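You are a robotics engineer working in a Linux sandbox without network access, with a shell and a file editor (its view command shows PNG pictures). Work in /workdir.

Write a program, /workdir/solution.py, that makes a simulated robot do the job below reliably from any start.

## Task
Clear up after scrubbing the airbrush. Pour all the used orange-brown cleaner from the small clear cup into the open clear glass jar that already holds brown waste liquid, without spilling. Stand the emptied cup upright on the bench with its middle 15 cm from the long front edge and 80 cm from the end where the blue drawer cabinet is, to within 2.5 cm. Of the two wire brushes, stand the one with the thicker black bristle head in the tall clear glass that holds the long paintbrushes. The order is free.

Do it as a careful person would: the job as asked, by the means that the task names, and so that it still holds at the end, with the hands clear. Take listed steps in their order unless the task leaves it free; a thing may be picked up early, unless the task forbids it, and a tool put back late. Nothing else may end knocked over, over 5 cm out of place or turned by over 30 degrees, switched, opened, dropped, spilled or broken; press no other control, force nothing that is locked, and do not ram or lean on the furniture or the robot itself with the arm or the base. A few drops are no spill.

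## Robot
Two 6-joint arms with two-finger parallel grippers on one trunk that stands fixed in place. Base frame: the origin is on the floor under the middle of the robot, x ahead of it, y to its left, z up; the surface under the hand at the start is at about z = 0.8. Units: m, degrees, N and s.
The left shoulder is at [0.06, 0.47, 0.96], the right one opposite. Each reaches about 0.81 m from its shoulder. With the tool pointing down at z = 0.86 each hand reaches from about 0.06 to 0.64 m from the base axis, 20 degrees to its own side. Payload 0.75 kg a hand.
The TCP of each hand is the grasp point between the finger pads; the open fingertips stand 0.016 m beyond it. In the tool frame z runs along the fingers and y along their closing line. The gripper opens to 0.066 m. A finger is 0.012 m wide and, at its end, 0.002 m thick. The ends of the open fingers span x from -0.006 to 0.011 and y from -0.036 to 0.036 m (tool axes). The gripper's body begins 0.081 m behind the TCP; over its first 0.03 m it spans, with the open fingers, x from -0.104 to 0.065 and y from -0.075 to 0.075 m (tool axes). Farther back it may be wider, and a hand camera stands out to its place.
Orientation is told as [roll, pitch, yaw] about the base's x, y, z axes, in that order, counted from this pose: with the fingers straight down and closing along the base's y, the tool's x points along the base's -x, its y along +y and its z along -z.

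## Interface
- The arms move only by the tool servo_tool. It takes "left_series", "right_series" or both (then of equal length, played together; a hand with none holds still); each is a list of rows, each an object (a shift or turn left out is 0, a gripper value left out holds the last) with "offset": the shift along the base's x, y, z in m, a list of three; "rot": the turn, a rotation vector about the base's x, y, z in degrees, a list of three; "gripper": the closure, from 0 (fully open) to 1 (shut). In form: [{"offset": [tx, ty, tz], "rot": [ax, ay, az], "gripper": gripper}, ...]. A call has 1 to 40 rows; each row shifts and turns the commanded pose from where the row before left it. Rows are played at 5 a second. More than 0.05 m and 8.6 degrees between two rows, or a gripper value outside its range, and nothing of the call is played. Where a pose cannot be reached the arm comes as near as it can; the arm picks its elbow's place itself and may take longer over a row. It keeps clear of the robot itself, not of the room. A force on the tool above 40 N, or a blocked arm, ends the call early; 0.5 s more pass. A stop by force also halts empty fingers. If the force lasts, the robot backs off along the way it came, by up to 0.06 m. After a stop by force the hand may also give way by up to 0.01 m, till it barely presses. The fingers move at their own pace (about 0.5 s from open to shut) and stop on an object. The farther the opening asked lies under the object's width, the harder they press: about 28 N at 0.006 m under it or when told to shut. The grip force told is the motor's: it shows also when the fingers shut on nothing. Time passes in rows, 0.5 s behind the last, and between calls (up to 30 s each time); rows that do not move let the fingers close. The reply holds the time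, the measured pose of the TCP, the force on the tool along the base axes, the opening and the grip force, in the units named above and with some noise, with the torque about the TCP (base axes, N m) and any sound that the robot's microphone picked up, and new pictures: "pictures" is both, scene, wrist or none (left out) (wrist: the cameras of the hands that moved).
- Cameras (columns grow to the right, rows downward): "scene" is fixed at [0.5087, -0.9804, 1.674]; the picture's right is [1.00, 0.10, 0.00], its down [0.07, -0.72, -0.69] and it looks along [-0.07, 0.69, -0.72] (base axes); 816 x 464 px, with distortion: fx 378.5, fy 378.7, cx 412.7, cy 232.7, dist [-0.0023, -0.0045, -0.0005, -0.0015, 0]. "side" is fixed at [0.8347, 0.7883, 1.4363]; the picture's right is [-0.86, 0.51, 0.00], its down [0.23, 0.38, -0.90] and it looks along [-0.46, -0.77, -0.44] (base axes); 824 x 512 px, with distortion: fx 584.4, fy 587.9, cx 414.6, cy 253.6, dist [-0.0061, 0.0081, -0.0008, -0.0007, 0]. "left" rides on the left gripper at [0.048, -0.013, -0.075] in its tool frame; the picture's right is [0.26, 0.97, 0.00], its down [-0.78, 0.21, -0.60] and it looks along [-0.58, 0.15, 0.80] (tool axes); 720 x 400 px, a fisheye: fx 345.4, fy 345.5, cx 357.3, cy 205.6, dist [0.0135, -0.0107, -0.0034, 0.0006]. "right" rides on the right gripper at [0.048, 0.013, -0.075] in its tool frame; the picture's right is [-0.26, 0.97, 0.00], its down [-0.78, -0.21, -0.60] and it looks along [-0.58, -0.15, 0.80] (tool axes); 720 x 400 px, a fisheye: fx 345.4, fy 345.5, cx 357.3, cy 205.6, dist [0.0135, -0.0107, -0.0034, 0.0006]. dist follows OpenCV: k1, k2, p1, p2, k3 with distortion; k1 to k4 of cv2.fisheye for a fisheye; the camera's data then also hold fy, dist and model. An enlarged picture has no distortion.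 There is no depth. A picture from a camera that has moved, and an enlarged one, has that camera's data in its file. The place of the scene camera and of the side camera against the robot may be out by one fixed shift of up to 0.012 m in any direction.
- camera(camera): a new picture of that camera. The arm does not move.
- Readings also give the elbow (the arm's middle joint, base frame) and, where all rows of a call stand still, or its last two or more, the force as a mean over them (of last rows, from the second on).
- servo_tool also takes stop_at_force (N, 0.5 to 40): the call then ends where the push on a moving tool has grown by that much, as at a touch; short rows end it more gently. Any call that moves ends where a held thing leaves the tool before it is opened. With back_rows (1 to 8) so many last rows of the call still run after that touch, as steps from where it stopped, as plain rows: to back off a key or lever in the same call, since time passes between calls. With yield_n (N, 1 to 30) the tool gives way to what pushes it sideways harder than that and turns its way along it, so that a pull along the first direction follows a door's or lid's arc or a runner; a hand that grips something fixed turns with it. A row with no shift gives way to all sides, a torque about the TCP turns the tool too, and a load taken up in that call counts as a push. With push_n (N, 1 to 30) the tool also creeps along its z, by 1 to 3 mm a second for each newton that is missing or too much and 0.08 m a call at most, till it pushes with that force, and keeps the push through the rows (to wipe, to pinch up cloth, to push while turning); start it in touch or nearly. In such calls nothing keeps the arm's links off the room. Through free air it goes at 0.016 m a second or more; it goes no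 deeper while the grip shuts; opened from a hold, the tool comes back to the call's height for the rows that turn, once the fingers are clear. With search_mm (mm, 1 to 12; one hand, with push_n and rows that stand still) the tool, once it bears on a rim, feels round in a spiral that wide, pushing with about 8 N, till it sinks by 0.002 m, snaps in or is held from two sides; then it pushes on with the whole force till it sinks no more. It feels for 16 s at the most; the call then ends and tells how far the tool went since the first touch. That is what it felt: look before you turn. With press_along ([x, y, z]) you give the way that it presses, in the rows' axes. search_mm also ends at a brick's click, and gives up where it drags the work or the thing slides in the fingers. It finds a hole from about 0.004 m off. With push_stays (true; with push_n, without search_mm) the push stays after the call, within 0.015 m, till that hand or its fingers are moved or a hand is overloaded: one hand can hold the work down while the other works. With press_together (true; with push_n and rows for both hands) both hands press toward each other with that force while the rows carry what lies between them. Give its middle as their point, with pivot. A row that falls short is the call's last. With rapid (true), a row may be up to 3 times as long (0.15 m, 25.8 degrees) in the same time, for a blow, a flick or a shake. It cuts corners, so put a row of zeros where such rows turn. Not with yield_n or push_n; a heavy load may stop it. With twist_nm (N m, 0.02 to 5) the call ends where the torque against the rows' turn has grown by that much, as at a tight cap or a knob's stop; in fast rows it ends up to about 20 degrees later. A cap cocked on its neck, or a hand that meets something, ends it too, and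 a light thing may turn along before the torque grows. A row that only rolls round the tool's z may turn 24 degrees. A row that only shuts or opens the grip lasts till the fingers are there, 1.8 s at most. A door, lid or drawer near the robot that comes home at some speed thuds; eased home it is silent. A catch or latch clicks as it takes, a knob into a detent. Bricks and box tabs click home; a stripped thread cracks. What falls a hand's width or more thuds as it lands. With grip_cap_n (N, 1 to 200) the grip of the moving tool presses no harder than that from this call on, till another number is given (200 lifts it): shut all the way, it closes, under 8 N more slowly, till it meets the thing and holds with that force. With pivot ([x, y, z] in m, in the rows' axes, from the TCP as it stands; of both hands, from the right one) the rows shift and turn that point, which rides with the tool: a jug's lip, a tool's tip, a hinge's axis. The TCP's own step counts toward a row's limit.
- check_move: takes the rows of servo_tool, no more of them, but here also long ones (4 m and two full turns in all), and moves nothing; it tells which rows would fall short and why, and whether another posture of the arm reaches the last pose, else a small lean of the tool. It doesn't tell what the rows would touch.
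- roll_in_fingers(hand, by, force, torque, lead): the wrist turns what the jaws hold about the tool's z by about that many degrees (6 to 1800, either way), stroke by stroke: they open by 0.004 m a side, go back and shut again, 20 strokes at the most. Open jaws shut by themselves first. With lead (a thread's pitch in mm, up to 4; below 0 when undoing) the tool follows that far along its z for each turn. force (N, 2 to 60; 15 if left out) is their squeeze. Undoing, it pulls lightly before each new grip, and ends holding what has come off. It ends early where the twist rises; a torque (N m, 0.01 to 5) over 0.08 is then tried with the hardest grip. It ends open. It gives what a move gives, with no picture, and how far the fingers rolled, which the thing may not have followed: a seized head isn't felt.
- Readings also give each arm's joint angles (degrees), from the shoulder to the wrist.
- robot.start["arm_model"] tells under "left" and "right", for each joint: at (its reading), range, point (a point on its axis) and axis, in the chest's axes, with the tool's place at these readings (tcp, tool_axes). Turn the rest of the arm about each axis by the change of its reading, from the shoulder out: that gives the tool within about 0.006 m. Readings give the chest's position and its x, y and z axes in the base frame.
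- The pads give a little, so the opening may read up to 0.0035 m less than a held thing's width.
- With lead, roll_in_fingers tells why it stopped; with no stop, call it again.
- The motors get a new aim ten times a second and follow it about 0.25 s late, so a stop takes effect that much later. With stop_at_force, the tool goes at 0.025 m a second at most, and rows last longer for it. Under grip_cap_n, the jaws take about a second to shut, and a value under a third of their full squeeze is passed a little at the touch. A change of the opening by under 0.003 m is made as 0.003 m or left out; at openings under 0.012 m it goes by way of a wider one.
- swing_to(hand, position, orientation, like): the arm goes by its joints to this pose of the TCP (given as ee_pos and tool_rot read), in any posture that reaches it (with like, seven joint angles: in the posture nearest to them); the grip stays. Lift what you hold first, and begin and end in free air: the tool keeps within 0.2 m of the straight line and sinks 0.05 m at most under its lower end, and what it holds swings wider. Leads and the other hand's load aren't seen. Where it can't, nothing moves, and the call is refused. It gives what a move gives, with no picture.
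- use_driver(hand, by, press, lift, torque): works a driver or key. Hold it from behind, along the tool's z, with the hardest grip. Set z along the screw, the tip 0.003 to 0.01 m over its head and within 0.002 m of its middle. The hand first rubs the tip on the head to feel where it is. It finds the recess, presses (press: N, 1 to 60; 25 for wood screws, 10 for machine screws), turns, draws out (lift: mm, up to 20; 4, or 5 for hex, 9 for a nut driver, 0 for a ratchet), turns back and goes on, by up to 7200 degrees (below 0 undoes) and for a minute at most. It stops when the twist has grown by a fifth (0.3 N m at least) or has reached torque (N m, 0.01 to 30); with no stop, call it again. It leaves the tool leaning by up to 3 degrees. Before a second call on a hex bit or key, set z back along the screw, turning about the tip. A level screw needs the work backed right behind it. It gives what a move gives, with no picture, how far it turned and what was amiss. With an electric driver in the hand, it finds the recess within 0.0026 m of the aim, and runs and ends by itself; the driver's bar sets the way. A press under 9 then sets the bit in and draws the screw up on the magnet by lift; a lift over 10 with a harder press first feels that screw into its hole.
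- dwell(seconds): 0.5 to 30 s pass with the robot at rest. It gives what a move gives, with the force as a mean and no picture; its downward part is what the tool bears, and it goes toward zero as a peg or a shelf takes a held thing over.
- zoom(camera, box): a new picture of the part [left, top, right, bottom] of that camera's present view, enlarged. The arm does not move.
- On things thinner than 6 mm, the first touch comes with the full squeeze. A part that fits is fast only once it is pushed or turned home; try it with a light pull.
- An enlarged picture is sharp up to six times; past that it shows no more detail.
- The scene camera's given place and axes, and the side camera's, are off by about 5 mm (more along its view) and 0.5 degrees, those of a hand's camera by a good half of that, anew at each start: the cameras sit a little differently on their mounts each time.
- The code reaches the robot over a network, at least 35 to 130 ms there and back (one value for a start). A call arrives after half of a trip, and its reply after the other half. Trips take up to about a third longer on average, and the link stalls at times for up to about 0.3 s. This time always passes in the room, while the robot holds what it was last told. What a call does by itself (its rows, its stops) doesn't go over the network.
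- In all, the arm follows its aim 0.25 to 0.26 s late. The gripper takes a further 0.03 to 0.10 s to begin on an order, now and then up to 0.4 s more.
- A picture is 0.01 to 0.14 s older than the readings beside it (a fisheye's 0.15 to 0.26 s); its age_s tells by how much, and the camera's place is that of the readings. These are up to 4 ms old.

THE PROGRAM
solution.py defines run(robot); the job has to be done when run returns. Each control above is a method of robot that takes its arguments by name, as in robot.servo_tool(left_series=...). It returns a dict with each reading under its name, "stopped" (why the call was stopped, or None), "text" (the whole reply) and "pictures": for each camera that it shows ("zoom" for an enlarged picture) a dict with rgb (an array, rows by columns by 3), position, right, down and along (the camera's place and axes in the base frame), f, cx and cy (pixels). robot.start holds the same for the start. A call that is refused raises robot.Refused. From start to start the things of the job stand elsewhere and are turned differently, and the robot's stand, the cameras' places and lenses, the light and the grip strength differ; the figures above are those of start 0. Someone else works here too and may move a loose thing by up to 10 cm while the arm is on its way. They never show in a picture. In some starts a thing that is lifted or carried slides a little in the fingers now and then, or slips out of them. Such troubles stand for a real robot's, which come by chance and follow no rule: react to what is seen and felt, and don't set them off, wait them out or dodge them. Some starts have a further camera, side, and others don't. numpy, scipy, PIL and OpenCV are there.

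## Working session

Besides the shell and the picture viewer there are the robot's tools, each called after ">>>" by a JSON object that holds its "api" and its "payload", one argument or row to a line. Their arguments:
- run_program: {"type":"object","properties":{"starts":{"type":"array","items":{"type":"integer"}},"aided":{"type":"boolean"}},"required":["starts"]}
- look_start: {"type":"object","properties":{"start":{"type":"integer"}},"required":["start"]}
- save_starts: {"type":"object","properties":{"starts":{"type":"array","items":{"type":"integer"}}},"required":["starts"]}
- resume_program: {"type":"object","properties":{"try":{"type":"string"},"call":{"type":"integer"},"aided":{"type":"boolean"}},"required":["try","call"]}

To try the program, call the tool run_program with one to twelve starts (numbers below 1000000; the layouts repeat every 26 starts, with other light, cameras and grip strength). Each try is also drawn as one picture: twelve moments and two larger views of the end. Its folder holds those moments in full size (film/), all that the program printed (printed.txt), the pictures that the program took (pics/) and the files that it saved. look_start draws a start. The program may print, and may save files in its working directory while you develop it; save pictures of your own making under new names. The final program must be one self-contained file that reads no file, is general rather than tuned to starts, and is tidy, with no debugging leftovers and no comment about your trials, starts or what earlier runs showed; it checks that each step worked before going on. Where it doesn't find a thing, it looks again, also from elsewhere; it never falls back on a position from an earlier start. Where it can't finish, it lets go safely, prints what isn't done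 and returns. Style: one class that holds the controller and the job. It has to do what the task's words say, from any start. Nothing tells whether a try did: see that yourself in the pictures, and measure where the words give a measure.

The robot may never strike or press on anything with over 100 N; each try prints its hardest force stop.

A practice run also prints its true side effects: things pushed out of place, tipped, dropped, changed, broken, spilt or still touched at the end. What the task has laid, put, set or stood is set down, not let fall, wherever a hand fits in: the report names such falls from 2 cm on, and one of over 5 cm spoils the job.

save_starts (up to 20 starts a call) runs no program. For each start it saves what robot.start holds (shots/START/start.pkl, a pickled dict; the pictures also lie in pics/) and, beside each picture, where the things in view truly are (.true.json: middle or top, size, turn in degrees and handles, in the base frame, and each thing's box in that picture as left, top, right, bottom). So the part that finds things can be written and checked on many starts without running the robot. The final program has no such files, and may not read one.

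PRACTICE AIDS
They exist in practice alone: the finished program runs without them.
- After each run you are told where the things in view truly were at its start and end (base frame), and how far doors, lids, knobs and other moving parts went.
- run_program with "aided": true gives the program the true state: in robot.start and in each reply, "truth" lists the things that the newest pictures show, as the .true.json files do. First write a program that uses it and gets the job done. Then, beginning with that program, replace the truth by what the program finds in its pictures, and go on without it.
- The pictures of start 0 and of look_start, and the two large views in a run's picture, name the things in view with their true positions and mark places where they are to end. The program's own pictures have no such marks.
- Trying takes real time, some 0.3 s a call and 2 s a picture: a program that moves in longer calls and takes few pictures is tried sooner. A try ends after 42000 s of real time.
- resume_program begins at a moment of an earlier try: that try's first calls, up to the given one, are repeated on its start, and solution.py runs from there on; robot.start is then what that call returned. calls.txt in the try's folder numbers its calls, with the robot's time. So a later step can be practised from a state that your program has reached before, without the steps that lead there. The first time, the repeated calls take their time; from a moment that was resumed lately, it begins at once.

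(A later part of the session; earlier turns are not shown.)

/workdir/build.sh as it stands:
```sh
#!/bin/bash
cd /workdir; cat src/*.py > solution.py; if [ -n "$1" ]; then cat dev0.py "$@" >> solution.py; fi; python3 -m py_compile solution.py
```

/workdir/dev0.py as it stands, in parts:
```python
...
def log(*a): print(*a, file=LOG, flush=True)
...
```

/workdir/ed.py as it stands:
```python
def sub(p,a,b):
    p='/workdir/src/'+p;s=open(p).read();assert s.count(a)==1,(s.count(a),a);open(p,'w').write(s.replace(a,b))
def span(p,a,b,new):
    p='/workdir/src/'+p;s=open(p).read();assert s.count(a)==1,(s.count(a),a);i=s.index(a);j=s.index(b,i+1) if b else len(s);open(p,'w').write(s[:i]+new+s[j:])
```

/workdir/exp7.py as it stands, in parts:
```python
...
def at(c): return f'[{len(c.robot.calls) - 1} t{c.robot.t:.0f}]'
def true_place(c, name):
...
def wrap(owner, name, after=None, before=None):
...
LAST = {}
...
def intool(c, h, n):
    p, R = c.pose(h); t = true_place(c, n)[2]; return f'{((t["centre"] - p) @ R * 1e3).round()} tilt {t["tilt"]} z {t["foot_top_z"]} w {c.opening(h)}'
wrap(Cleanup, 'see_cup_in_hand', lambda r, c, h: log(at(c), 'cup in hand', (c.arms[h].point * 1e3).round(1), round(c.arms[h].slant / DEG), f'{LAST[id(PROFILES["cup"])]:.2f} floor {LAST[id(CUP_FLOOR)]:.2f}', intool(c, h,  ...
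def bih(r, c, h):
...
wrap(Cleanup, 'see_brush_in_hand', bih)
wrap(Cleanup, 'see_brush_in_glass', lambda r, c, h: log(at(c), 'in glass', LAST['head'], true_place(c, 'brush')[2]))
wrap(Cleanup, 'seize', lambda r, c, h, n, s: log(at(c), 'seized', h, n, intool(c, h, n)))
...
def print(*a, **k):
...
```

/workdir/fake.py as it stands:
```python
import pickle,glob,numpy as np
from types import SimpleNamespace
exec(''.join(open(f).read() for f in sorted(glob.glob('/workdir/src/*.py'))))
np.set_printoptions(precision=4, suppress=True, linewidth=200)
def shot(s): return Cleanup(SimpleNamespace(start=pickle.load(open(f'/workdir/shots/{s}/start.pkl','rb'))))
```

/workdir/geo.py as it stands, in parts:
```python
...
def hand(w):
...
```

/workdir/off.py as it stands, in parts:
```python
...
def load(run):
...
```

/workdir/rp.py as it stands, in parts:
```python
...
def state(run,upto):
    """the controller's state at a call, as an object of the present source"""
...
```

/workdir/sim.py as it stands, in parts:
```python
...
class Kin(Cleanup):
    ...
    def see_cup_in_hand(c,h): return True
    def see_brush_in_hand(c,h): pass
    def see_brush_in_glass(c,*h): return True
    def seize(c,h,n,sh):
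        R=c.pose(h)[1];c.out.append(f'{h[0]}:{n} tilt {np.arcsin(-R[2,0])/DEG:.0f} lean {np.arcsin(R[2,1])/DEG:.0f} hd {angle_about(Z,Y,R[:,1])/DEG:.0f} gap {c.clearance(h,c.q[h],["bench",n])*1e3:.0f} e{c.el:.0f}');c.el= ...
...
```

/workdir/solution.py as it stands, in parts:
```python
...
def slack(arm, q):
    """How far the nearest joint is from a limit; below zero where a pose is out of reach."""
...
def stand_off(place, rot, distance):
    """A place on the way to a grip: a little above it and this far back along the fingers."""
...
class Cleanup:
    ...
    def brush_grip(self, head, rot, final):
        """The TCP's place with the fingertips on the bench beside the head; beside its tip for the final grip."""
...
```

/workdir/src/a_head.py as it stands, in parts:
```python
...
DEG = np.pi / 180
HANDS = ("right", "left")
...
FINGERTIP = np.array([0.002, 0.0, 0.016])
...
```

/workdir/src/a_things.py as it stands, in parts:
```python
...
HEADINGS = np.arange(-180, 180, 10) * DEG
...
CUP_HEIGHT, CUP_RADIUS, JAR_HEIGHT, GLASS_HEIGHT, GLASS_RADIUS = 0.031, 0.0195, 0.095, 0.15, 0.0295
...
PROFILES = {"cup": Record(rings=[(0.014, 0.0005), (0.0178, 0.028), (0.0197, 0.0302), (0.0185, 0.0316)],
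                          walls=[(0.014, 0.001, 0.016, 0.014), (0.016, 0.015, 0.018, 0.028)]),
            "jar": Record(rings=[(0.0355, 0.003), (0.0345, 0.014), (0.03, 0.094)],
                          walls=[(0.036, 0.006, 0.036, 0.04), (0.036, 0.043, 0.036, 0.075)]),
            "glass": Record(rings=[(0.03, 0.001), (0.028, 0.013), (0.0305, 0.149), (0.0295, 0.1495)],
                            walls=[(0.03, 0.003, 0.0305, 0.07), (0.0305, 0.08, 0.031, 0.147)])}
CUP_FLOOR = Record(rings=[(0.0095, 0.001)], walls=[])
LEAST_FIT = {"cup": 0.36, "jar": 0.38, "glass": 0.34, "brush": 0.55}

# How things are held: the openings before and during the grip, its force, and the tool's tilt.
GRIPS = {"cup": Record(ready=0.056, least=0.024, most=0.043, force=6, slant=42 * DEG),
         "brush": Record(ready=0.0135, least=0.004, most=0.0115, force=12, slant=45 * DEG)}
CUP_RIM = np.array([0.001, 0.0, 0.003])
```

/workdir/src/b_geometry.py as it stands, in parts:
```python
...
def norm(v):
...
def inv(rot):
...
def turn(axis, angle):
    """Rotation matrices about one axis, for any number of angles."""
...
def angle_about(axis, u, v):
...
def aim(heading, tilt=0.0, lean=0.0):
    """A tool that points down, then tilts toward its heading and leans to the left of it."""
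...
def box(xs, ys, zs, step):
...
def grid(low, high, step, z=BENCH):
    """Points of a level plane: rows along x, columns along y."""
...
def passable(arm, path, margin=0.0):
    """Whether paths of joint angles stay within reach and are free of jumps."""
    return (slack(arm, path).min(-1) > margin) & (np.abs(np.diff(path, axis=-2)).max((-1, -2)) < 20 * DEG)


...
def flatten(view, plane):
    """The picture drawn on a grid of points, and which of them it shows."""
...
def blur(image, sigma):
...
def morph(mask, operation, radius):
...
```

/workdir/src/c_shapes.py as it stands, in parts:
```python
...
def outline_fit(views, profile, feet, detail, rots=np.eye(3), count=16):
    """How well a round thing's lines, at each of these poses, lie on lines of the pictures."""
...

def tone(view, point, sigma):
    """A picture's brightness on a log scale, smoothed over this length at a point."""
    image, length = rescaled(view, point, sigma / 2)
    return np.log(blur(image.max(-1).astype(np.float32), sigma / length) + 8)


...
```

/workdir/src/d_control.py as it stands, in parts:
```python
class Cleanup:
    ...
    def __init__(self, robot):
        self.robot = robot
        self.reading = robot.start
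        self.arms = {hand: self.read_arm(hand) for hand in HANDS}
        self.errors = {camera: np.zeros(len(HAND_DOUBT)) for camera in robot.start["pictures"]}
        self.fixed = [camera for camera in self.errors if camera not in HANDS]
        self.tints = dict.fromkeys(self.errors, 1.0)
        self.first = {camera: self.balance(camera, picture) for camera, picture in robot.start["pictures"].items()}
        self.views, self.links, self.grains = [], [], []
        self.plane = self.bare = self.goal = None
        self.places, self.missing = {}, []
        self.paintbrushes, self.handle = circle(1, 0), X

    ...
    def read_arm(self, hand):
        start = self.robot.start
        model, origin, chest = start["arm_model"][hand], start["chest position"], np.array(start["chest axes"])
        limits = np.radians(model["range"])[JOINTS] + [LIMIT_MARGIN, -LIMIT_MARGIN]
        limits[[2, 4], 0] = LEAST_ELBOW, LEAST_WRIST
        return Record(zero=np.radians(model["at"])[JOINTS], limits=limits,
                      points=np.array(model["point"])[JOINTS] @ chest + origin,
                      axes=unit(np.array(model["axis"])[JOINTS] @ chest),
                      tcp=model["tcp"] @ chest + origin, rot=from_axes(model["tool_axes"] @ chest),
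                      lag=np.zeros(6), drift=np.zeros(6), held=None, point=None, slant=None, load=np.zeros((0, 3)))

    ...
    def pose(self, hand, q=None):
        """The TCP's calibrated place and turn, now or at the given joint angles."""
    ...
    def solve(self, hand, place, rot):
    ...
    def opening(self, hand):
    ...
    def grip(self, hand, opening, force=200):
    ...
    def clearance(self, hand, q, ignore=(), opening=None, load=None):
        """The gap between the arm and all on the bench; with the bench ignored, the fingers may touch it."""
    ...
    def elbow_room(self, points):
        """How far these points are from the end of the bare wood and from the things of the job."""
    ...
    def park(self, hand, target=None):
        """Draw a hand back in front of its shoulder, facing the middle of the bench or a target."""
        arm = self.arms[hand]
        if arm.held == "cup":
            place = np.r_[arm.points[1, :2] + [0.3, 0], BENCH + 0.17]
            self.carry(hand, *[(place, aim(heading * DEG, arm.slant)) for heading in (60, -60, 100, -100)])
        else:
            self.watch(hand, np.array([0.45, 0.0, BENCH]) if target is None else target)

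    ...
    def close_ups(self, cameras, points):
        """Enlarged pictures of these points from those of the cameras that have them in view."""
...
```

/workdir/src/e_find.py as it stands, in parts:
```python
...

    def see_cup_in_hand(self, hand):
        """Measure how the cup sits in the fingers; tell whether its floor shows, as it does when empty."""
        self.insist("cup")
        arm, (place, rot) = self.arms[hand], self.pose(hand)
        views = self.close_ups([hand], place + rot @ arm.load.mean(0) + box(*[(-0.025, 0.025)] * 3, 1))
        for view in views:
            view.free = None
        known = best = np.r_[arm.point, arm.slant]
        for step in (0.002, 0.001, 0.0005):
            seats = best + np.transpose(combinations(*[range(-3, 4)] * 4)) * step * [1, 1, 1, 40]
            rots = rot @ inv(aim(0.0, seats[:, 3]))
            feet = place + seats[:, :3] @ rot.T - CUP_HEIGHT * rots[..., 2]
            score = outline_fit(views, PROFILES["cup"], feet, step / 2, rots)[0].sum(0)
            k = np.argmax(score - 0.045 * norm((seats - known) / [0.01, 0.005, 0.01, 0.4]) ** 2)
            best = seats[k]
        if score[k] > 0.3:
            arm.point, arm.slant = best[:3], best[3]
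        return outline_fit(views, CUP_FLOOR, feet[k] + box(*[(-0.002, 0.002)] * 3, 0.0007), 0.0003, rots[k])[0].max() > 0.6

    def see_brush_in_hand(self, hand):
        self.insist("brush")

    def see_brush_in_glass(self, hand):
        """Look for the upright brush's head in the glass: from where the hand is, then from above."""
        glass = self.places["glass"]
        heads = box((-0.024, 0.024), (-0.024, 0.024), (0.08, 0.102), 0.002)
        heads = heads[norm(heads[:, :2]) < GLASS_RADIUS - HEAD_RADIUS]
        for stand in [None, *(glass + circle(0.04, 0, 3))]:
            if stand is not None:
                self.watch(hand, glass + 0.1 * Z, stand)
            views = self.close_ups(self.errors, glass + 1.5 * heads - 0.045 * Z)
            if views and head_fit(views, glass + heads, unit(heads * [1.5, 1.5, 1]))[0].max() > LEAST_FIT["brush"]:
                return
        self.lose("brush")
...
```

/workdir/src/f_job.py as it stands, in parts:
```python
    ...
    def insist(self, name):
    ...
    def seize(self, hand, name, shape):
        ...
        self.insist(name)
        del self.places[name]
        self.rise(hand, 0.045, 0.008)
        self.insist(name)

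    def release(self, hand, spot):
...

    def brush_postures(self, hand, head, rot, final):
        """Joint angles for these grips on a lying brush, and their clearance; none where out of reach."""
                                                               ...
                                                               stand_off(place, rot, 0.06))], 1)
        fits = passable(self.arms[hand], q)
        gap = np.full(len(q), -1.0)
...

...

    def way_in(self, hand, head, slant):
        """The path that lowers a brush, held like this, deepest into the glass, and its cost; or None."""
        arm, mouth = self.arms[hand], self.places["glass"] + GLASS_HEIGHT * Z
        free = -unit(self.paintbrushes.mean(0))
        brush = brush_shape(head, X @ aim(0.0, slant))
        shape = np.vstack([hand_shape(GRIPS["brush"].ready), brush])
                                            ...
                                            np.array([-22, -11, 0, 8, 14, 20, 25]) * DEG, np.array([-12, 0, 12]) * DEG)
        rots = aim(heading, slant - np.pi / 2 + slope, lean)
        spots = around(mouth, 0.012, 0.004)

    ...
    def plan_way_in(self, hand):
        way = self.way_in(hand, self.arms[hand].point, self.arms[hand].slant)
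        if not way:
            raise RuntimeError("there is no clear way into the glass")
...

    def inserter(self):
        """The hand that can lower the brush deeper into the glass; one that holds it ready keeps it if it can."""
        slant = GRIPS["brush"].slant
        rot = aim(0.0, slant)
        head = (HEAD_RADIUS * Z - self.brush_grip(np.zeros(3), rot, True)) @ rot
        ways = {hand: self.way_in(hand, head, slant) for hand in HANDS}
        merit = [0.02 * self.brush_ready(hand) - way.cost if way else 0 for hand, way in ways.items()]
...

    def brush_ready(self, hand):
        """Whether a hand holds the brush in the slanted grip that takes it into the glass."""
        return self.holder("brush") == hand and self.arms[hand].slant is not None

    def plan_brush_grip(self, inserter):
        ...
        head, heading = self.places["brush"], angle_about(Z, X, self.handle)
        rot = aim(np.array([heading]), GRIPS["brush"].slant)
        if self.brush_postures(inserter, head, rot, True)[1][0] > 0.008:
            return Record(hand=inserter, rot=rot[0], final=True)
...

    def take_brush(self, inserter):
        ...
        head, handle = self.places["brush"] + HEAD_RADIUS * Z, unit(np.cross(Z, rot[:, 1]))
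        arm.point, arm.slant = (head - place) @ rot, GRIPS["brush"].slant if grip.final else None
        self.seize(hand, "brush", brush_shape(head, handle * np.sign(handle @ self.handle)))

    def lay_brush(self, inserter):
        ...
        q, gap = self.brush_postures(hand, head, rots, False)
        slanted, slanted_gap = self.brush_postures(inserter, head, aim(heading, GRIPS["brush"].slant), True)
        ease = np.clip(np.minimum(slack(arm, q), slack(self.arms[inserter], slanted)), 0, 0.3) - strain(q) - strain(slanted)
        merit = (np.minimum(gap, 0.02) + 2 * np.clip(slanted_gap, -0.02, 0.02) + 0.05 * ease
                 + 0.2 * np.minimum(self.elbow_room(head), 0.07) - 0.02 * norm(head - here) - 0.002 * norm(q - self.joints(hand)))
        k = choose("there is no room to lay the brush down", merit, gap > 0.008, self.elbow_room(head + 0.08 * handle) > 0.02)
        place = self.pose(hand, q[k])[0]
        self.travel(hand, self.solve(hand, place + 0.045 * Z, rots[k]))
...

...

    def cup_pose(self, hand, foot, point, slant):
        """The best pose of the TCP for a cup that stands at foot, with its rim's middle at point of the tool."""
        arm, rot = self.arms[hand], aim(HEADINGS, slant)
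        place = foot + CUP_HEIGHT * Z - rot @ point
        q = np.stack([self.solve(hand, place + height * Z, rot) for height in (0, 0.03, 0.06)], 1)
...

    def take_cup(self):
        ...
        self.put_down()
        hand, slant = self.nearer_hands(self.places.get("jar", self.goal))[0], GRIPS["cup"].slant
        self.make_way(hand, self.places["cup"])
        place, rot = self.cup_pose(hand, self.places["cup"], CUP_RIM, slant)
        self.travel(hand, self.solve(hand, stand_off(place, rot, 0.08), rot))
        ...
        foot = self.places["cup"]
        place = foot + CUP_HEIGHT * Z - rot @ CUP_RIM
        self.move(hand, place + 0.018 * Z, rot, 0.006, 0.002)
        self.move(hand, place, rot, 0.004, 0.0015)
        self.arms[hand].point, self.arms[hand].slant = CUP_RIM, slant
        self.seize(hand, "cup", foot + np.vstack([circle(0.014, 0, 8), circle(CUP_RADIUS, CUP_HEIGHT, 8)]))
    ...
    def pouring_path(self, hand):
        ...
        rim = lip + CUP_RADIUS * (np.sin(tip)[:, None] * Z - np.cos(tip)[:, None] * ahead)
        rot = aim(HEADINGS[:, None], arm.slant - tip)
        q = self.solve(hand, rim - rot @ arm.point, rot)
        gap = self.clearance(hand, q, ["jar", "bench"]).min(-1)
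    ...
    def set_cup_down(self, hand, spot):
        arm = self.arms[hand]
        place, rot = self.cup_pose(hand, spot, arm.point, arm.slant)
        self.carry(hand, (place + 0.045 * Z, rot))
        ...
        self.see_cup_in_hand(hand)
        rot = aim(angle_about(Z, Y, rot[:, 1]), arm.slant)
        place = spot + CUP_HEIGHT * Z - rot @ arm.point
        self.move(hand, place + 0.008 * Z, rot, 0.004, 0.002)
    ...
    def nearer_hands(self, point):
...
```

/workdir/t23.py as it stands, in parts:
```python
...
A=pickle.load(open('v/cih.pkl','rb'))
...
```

View /workdir/v/a.png

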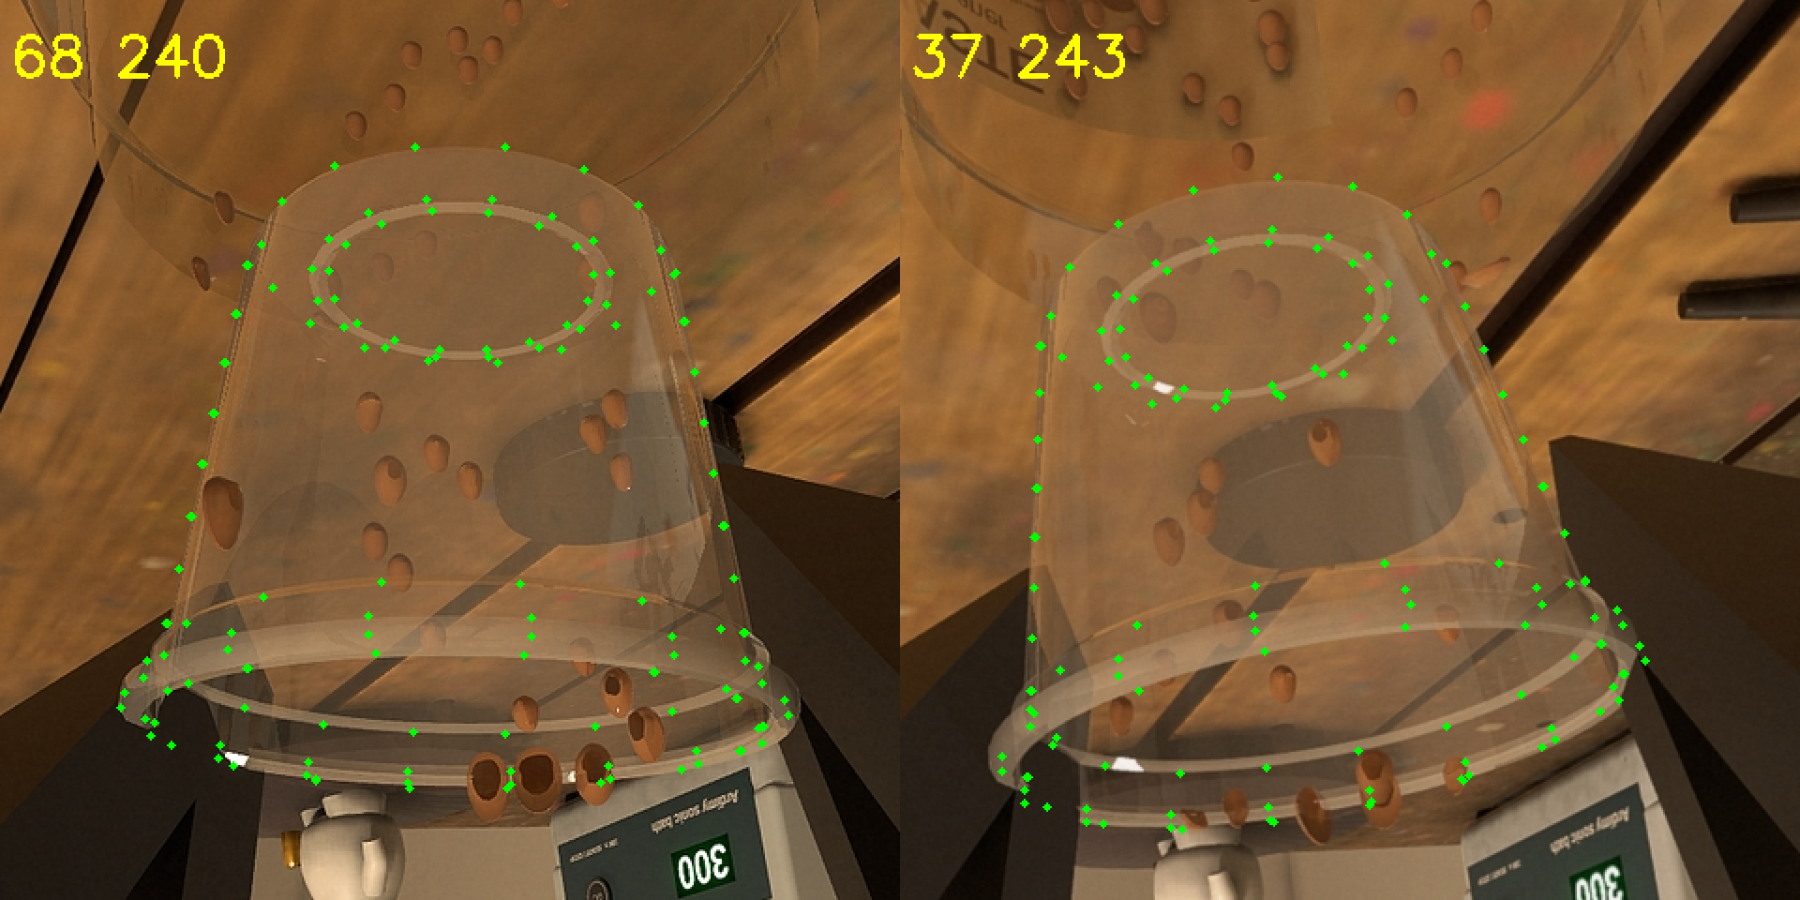

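```bash
cd /workdir && python3 - <<'EOF'
from ed import *
sub('a_things.py','''CUP_FLOOR = Record(rings=[(0.0095, 0.001)], walls=[])
''','''CUP_FLOOR = Record(rings=[(0.0088, 0.0012), (0.01, 0.0012)], walls=[])
CUP_CLOSE_UP = Record(rings=CUP_FLOOR.rings + [(0.0132, 0.0), (0.018, 0.0276), (0.0202, 0.0301), (0.0189, 0.0317)],
                      walls=[(0.0142, 0.002, 0.016, 0.0135), (0.0162, 0.0145, 0.018, 0.026)])
''')
sub('c_shapes.py','''def tone(view''','''def seated_cups(seats, place, rot):
    """The feet and turns of cups in a hand; a seat is the rim's middle in the tool's frame, then its tilt and lean."""
    rots = rot @ inv(aim(0.0, seats[..., 3], seats[..., 4]))
    return place + seats[..., :3] @ rot.T - CUP_HEIGHT * rots[..., 2], rots


def cup_seat(view, place, rot, known):
    """How a hand's picture shows the cup to sit in its fingers, and how well; the search narrows on several leads."""
    spread = np.array([0.004, 0.0015, 0.004, 7 * DEG, 5 * DEG])
    leads, scatter = known[None], np.random.default_rng(0)
    for width in 0.7 ** np.arange(9):
        seats = np.vstack([leads, known, np.resize(leads, (1500, 5)) + width * spread * scatter.normal(size=(1500, 5))])
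        feet, rots = seated_cups(seats, place, rot)
        score = outline_fit([view], CUP_CLOSE_UP, feet, max(0.0002, 0.0008 * width), rots, 12)[0][0]
        order = np.argsort(0.02 * norm((seats - known) / spread) - score)[:30]
        leads = seats[order]
    return leads[0], score[order[0]]


def tone(view''')
EOF
cat > t26.py <<'EOF'
from t23 import *
import time,sys
run=None;t=time.time()
for a in A[:24] if sys.argv[1]=='0' else A[24:]:
    if a.run!=run: run=a.run;s=np.r_[CUP_RIM,42*DEG,0];print('\n',run[9:],end=' ')
    s,sc=cup_seat(a.v,np.zeros(3),np.eye(3),s);f,R=seated_cups(s,np.zeros(3),np.eye(3))
    print(*np.r_[s[:3]*1e3,s[3:]/DEG].round().astype(int),f'{sc:.2f} f{outline_fit([a.v],CUP_FLOOR,f+box(*[(-.001,.001)]*3,.0005),.0002,R)[0].max():.2f}',end=' | ')
print(time.time()-t)
EOF
python3 t26.py 0 > v/s1.txt & python3 t26.py 1 > v/s2.txt; wait; cat v/s1.txt v/s2.txt
```

```text
 68 1 -2 0 45 -11 0.49 f0.15 | 3 -1 -1 42 -10 0.53 f0.16 | 3 -1 -2 43 -10 0.69 f0.90 | 3 0 -3 42 -10 0.65 f0.89 | 3 0 -4 42 -8 0.70 f0.90 | 3 -1 -4 41 -8 0.74 f0.90 | 2 0 -5 42 0 0.70 f0.90 | 2 0 -7 38 0 0.69 f0.88 | 
 37 -1 0 1 40 0 0.56 f0.20 | -2 0 2 40 0 0.51 f0.17 | -1 0 1 40 0 0.69 f0.86 | -2 0 2 40 0 0.67 f0.88 | 
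 53 1 0 2 40 0 0.55 f0.12 | 1 0 2 39 0 0.54 f0.20 | 1 0 2 40 0 0.69 f0.82 | 1 0 3 40 -1 0.74 f0.89 | 
 60 -1 0 2 40 0 0.53 f0.20 | -1 0 1 40 0 0.49 f0.12 | -1 1 1 40 1 0.68 f0.85 | -1 1 1 41 0 0.68 f0.85 | 
 4 2 0 3 39 -1 0.56 f0.13 | 2 0 2 38 1 0.55 f0.15 | 3 1 2 38 1 0.71 f0.83 | 3 1 2 38 0 0.72 f0.83 | 16.94395399093628

 5 -1 1 -2 39 -4 0.48 f0.11 | -1 0 -3 40 -3 0.47 f0.16 | -1 1 -3 40 -3 0.58 f0.73 | 0 0 -3 39 -3 0.65 f0.77 | 
 7 3 1 3 40 2 0.54 f0.10 | 3 0 3 40 1 0.53 f0.20 | 3 1 3 40 1 0.67 f0.87 | 3 0 1 40 0 0.64 f0.83 | 
 8 -1 0 0 41 -2 0.52 f0.08 | -1 0 0 41 -1 0.48 f0.06 | -1 1 1 42 -1 0.66 f0.86 | -1 0 1 42 -1 0.67 f0.87 | 
 9 1 0 1 40 0 0.50 f0.08 | -1 0 -3 41 -2 0.48 f0.06 | -1 0 -6 33 -1 0.68 f0.85 | -1 0 -6 33 -1 0.70 f0.83 | 
 10 1 0 2 40 0 0.54 f0.08 | 1 1 3 41 1 0.57 f0.21 | 1 1 3 40 1 0.67 f0.71 | 2 1 2 40 1 0.71 f0.82 | 14.418612718582153
```

```bash
cd /workdir && python3 - <<'EOF'
from ed import *
sub('a_things.py','''# How things are held: the openings before and during the grip, its force, and the tool's tilt.
GRIPS = {"cup": Record(ready=0.056, least=0.024, most=0.043, force=6, slant=42 * DEG),
         "brush": Record(ready=0.0135, least=0.004, most=0.0115, force=12, slant=45 * DEG)}
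CUP_RIM = np.array([0.001, 0.0, 0.003])
''','''# How things are held: the openings before and during the grip, and its force.
GRIPS = {"cup": Record(ready=0.056, least=0.024, most=0.043, force=6),
         "brush": Record(ready=0.0135, least=0.004, most=0.0115, force=12)}
BRUSH_SLANT = 45 * DEG

# The cup's seat in the fingers: its rim's middle in the tool's frame, and the tool's tilt and lean when it is upright.
CUP_SEAT = np.array([0.001, 0.0, 0.003, 42 * DEG, 0.0])
''')
sub('c_shapes.py','''cups in a hand; a seat is the rim's middle in the tool's frame, then its tilt and lean."""''','''cups that have these seats in a hand."""''')
d='d_control.py'
sub(d,'held=None, point=None, slant=None, load','held=None, seat=None, load')
sub(d,'aim(heading * DEG, arm.slant)','aim(heading * DEG, *arm.seat[3:])')
sub(d,'self.plane = self.bare = self.goal = None','self.plane = self.bare = self.goal = self.bristles = None')
span('e_find.py','    def see_cup_in_hand','    def see_brush_in_glass','''    def see_cup_in_hand(self, hand):
        """Measure how the cup sits in the fingers; tell whether its floor shows, as it does when empty."""
        self.insist("cup")
        arm, (place, rot) = self.arms[hand], self.pose(hand)
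        view, = self.close_ups([hand], place + rot @ arm.load.mean(0) + box(*[(-0.025, 0.025)] * 3, 1))
        view.free = None
        seat, score = cup_seat(view, place, rot, arm.seat)
        if score < 0.3:
            raise RuntimeError("the cup does not show clearly in the fingers")
        arm.seat = seat
        foot, cup_rot = seated_cups(seat, place, rot)
        return outline_fit([view], CUP_FLOOR, foot + box(*[(-0.001, 0.001)] * 3, 0.0005), 0.0002, cup_rot)[0].max() > 0.45

    def see_fingertips(self, hand):
        """The brightness around a hand's fingertips, on a grid of 0.1 mm that rides with the tool."""
        place, rot = self.pose(hand)
        plane = place + (FINGERTIP + grid((-0.016, -0.01), (0.016, 0.01), 0.0001, 0)) @ rot.T
        view, = self.close_ups([hand], plane.reshape(-1, 3))
        level = blur(flatten(view, plane)[0].max(-1).astype(np.float32), 2)
        return level / np.percentile(level, 90)

    def see_brush_in_hand(self, hand):
        """Check that the brush's head still covers what it did when it was gripped."""
        self.insist("brush")
        if morph(self.bristles & (self.see_fingertips(hand) > 0.6), cv2.MORPH_OPEN, 8).any():
            self.arms[hand].seat = None
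            raise RuntimeError("the brush has slid in the fingers")

''')
f='f_job.py'
sub(f,'''    def way_in(self, hand, head, slant):
        """The path that lowers a brush, held like this, deepest''','''    def way_in(self, hand, head):
        """The path that lowers a brush, held at a slant with its head here, deepest''')
sub(f,'X @ aim(0.0, slant))','X @ aim(0.0, BRUSH_SLANT))')
sub(f,'aim(heading, slant - np.pi / 2','aim(heading, BRUSH_SLANT - np.pi / 2')
sub(f,'self.arms[hand].point, self.arms[hand].slant)\n        if not way','self.arms[hand].seat)\n        if not way')
sub(f,'''        slant = GRIPS["brush"].slant
        rot = aim(0.0, slant)''','''        rot = aim(0.0, BRUSH_SLANT)''')
sub(f,'self.way_in(hand, head, slant)','self.way_in(hand, head)')
sub(f,'self.arms[hand].slant is not None','self.arms[hand].seat is not None')
sub(f,'''        rot = aim(np.array([heading]), GRIPS["brush"].slant)
        if self.brush_postures(inserter, head, rot, True)[1][0] > 0.008:''','''        rot = aim(np.array([heading]), BRUSH_SLANT)
        if self.brush_postures(inserter, head, rot, True)[1][0] > 0.008:''')
sub(f,'''        slanted, slanted_gap = self.brush_postures(inserter, head, aim(heading, GRIPS["brush"].slant), True)
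''','''        slanted, slanted_gap = self.brush_postures(inserter, head, aim(heading, BRUSH_SLANT), True, 7 * DEG)
''')
sub(f,'def brush_postures(self, hand, head, rot, final):','def brush_postures(self, hand, head, rot, final, margin=0.0):')
sub(f,'fits = passable(self.arms[hand], q)','fits = passable(self.arms[hand], q, margin)')
sub('b_geometry.py','''.max((-1, -2)) < 20 * DEG)''','''.max((-1, -2)) < 22 * DEG - margin)''')
sub(f,'''        arm.point, arm.slant = (head - place) @ rot, GRIPS["brush"].slant if grip.final else None
''','''        arm.seat = (head - place) @ rot if grip.final else None
''')
sub(f,'''        del self.places[name]
''','''        del self.places[name]
        if name == "brush":
            self.bristles = self.see_fingertips(hand) < 0.25
''')
sub(f,'''    def cup_pose(self, hand, foot, point, slant):
        """The best pose of the TCP for a cup that stands at foot, with its rim's middle at point of the tool."""
        arm, rot = self.arms[hand], aim(HEADINGS, slant)
        place = foot + CUP_HEIGHT * Z - rot @ point''','''    def cup_pose(self, hand, foot, seat):
        """The best pose of the TCP for a cup that stands at foot and has this seat in the fingers."""
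        arm, rot = self.arms[hand], aim(HEADINGS, *seat[3:])
        place = foot + CUP_HEIGHT * Z - rot @ seat[:3]''')
sub(f,'''hand, slant = self.nearer_hands(self.places.get("jar", self.goal))[0], GRIPS["cup"].slant''','''hand = self.nearer_hands(self.places.get("jar", self.goal))[0]''')
sub(f,'self.places["cup"], CUP_RIM, slant)','self.places["cup"], CUP_SEAT)')
sub(f,'rot @ CUP_RIM\n','rot @ CUP_SEAT[:3]\n')
sub(f,'self.arms[hand].point, self.arms[hand].slant = CUP_RIM, slant','self.arms[hand].seat = CUP_SEAT')
sub(f,'''        rot = aim(HEADINGS[:, None], arm.slant - tip)
        q = self.solve(hand, rim - rot @ arm.point, rot)''','''        rot = turn(Z, HEADINGS[:, None]) @ turn(Y, tip) @ aim(0.0, *arm.seat[3:])
        q = self.solve(hand, rim - rot @ arm.seat[:3], rot)''')
sub(f,'spot, arm.point, arm.slant)','spot, arm.seat)')
sub(f,'''rot[:, 1]), arm.slant)
        place = spot + CUP_HEIGHT * Z - rot @ arm.point''','''rot[:, 1]), *arm.seat[3:])
        place = spot + CUP_HEIGHT * Z - rot @ arm.seat[:3]''')
s=open('exp7.py').read()
s=s.replace("(c.arms[h].point * 1e3).round(1), round(c.arms[h].slant / DEG), f'{LAST[id(PROFILES[\"cup\"])]","(c.arms[h].seat * [1e3, 1e3, 1e3, 57.3, 57.3]).round(), f'{LAST[id(CUP_CLOSE_UP)]")
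i=s.index('def bih');j=s.index("wrap(Cleanup, 'see_brush_in_glass'")
s=s[:i]+'''def tips(r, c, h):
    cv2.imwrite(f'tips{len(c.robot.calls):03d}.png', (r * 200).clip(0, 255).astype(np.uint8))
    if c.bristles is not None: log(at(c), 'tips', (r < .25).sum() / 100, 'uncovered', cv2.distanceTransform((c.bristles & (r > .6)).astype(np.uint8), cv2.DIST_L2, 3).max().round(1), intool(c, h, 'brush'))
wrap(Cleanup, 'see_fingertips', tips)
'''+s[j:]
s=s.replace("t = true_place(c, n)[2]; return f'","t = true_place(c, n)[2]; return f'w {c.opening(h)}' if not t['foot_top_z'] else f'")
open('exp7.py','w').write(s)
s=open('sim.py').read().replace("    def see_brush_in_hand(c,h): pass\n","    def see_brush_in_hand(c,h): pass\n    def see_fingertips(c,h): return np.zeros(1)\n");open('sim.py','w').write(s)
EOF
grep -n "\.slant\|\.point\b\|CUP_RIM" src/*.py; cat > sims.sh <<'EOF'
#!/bin/bash
# sims.sh SEED : all layouts offline, short lines in v/s.txt
cd /workdir; python3 sim.py $1 $(seq 0 12) > v/s1.txt 2>&1 & python3 sim.py $1 $(seq 13 25) > v/s2.txt 2>&1; wait; cat v/s1.txt v/s2.txt | sed 's/tilt /t/g;s/lean /l/g;s/hd /h/g;s/gap /g/g;s/:brush/:b/g' > v/s.txt
EOF
chmod +x sims.sh; ./sims.sh 0; cut -d'|' -f1-4 v/s.txt; grep FAIL v/s.txt; ./build.sh exp7.py
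```

```text
0 r:b t-9 l-6 h-180 g21 e67 | at [ 0.38 -0.09] e65 | r:b t45 l0 h140 g26 e66 | fall 4.5 g3.6 e61 
1 r:b t-27 l0 h180 g31 e52 | at [ 0.38 -0.09] e57 | l:b t45 l0 h-20 g26 e49 | fall 4.7 g4.6 e59 
2 r:b t-9 l-12 h168 g21 e34 | at [ 0.32 -0.03] e55 | r:b t45 l0 h120 g25 e78 | fall 4.5 g4.0 e62 
3 r:b t-27 l0 h180 g52 e38 | at [0.38 0.03] e57 | l:b t45 l-0 h-140 g26 e49 | fall 4.6 g4.5 e56 
4 r:b t-18 l0 h180 g64 e50 | at [0.29 0.  ] e61 | l:b t45 l0 h-140 g26 e75 | fall 5.6 g4.9 e51 
5 r:b t-27 l0 h180 g52 e58 | at [0.35 0.  ] e57 | l:b t45 l-0 h-100 g26 e89 | fall 4.7 g4.3 e63 
6 r:b t-36 l0 h180 g29 e66 | at [ 0.38 -0.12] e61 | r:b t45 l0 h120 g26 e58 | fall 5.1 g4.4 e49 
7 r:b t-27 l0 h180 g52 e39 | at [0.38 0.03] e57 | l:b t45 l-0 h-140 g26 e49 | fall 4.6 g4.2 e58 
8 r:b t0 l0 h-180 g69 e30 | at [ 0.35 -0.03] e62 | l:b t45 l0 h0 g25 e65 | fall 4.5 g4.0 e53 
9 r:b t-27 l0 h180 g44 e32 | at [ 0.38 -0.09] e57 | l:b t45 l0 h-20 g25 e59 | fall 4.6 g4.4 e66 
10 r:b t-9 l0 h180 g70 e40 | at [ 0.38 -0.06] e58 | l:b t45 l0 h-20 g25 e64 | fall 4.5 g4.1 e54 
11 r:b t0 l0 h180 g56 e59 | at [ 0.35 -0.03] e62 | l:b t45 l0 h0 g26 e65 | fall 4.7 g4.6 e72 
12 r:b t-27 l0 h180 g52 e38 | at [ 0.38 -0.09] e57 | l:b t45 l0 h-20 g25 e49 | fall 4.6 g4.3 e58 
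MB 292.028
13 r:b t0 l-6 h-180 g20 e51 | at [ 0.35 -0.06] e49 | l:b t45 l0 h-20 g25 e67 | fall 4.6 g4.5 e73 
14 r:b t-27 l0 h180 g52 e48 | at [ 0.38 -0.09] e57 | l:b t45 l0 h-20 g25 e49 | fall 4.5 g4.2 e58 
15 r:b t-18 l0 h180 g64 e32 | at [ 0.38 -0.06] e56 | l:b t45 l0 h-20 g25 e59 | fall 4.6 g4.4 e77 
16 l:b t45 l0 h12 g10 e66 | at [0.32 0.18] e64 | l:b t45 l-0 h-140 g25 e80 | fall 4.7 g4.4 e81 
17 r:b t-9 l0 h180 g70 e35 | at [ 0.38 -0.06] e58 | l:b t45 l0 h-20 g25 e63 | fall 4.6 g4.2 e70 
18 r:b t-27 l0 h180 g52 e59 | at [ 0.38 -0.06] e57 | l:b t45 l-0 h-100 g25 e75 | fall 5.2 g4.9 e49 
19 r:b t45 l-0 h12 g23 e71 | at [ 0.32 -0.39] e93 | r:b t45 l-0 h120 g26 e95 | fall 4.6 g4.3 e59 
20 r:b t45 l6 h12 g15 e30 | at [ 0.26 -0.15] e102 | l:b t45 l-0 h-100 g25 e49 | fall 4.5 g4.2 e49 
21 r:b t0 l-18 h168 g29 e59 | at [ 0.38 -0.12] e55 | l:b t45 l0 h-40 g25 e61 | fall 4.6 g4.4 e68 
22 r:b t-27 l0 h180 g52 e36 | at [ 0.38 -0.09] e57 | l:b t45 l0 h-20 g25 e49 | fall 4.5 g4.0 e56 
23 r:b t-27 l0 h180 g52 e51 | at [ 0.38 -0.06] e54 | l:b t45 l0 h-20 g25 e53 | fall 4.5 g4.2 e49 
24 r:b t-27 l0 h180 g29 e59 | at [ 0.38 -0.09] e57 | r:b t45 l-0 h-20 g25 e62 | fall 5.0 g4.4 e47 
25 r:b t-27 l0 h180 g52 e59 | at [ 0.38 -0.09] e57 | l:b t45 l0 h-20 g25 e49 | fall 4.5 g4.1 e58 
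MB 288.788
```

```bash
cd /workdir
python3 - <<'EOF'
from sim import *
c=Kin(1);head=np.array([.378,-.06,.8])
for hd in(-16,-20,-22,-24):
    rot=aim(np.array([hd*DEG]),BRUSH_SLANT);place=c.brush_grip(head,rot,True)
    q=np.stack([c.solve('left',s,rot) for s in(place+.045*Z,place,stand_off(place,rot,.01),stand_off(place,rot,.06))],1)
    print(hd,c.brush_postures('left',head,rot,True)[1],(slack(c.arms['left'],q)/DEG).round(),(np.abs(np.diff(q,axis=1)).max(-1)/DEG).round(),(q[0,1]/DEG).round())
EOF
grep -c "" solution.py; grep -n "BRUSH_SLANT = " solution.py
```

```text
-16 [0.0255] [[23. 18. 21. 28.]] [[6. 3. 7.]] [ 71.  48.  74. -56.  44.  92.]
-20 [0.027] [[25. 20. 23. 30.]] [[7. 3. 7.]] [ 70.  46.  77. -58.  40.  91.]
-22 [0.027] [[25. 20. 23. 28.]] [[7. 3. 8.]] [ 70.  46.  79. -59.  38.  90.]
-24 [0.027] [[25. 21. 23. 25.]] [[8. 3. 8.]] [ 69.  45.  80. -60.  36.  90.]
1585
66:BRUSH_SLANT = 45 * DEG
```

```bash
cd /workdir && cat > t27.py <<'EOF'
from rp import state
from fake import *
c=state('014_start53',121);head=c.places['brush'];print(c.places,angle_about(Z,X,c.handle)/DEG)
for a in c.arms.values(): a.seat=None
print(c.inserter())
for h in HANDS:
  for hd in(-18,-20,-21,-22,-24):
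    rot=aim(np.array([hd*DEG]),BRUSH_SLANT);place=c.brush_grip(head,rot,True)
    q=np.stack([c.solve(h,s,rot) for s in(place+.045*Z,place,stand_off(place,rot,.01),stand_off(place,rot,.06))],1)
    print(h,hd,c.brush_postures(h,head,rot,True)[1],(slack(c.arms[h],q)/DEG).round(),(np.abs(np.diff(q,axis=1)).max(-1)/DEG).round(),(q[0,1]/DEG).round(),c.clearance(h,q,['bench','brush'],.04,np.zeros((0,3))))
EOF
python3 t27.py
```

```text
{'jar': array([ 0.4689, -0.2659,  0.8   ]), 'glass': array([0.3738, 0.1363, 0.8   ]), 'cup': array([ 0.6662, -0.1029,  0.8   ]), 'brush': array([ 0.3774, -0.0601,  0.8   ])} -23.600000000000005
left
right -18 [0.0259] [[28. 23. 25. 29.]] [[5. 2. 6.]] [ 70.  43.  83. -52.  64. 116.] [[0.0724 0.0274 0.0259 0.0428]]
right -20 [0.0058] [[27. 22. 24. 28.]] [[5. 2. 6.]] [ 70.  44.  82. -51.  65. 117.] [[0.0508 0.0058 0.0259 0.0428]]
right -21 [0.0058] [[26. 21. 24. 27.]] [[5. 2. 6.]] [ 70.  45.  81. -50.  66. 117.] [[0.0508 0.0058 0.0167 0.0428]]
right -22 [0.0058] [[26. 21. 23. 26.]] [[5. 2. 6.]] [ 70.  45.  80. -50.  67. 117.] [[0.0508 0.0058 0.0167 0.0429]]
right -24 [0.0058] [[25. 20. 22. 25.]] [[5. 2. 6.]] [ 70.  46.  78. -49.  69. 117.] [[0.0508 0.0058 0.0167 0.0429]]
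left -18 [0.0265] [[24. 19. 22. 29.]] [[6. 3. 7.]] [ 71.  47.  75. -57.  42.  91.] [[0.073  0.028  0.0265 0.0435]]
left -20 [0.0265] [[24. 20. 23. 30.]] [[7. 3. 7.]] [ 70.  46.  77. -58.  40.  91.] [[0.073  0.028  0.0265 0.0435]]
left -21 [0.0064] [[25. 20. 23. 29.]] [[7. 3. 7.]] [ 70.  46.  77. -58.  39.  90.] [[0.0514 0.0064 0.0265 0.0435]]
left -22 [0.0064] [[25. 20. 23. 28.]] [[7. 3. 8.]] [ 70.  46.  78. -58.  38.  90.] [[0.0514 0.0064 0.0265 0.0435]]
left -24 [0.0064] [[25. 21. 23. 26.]] [[7. 3. 8.]] [ 69.  45.  79. -59.  36.  89.] [[0.0514 0.0064 0.0173 0.0434]]
```

```bash
cd /workdir && python3 - <<'EOF'
from ed import *
f='f_job.py'
sub(f,'rot, True)[1][0] > 0.008:','rot, True)[1][0] > 0.004:')
sub(f,'''merit, gap > 0.008, self.elbow_room(head + 0.08 * handle) > 0.02)''','''merit, gap > 0.008,
                   self.elbow_room(head + 0.08 * handle) > 0.02, norm((head - here)[:, :2]) > 0.025)''')
EOF
./build.sh exp7.py
```

```text
(no output)
```

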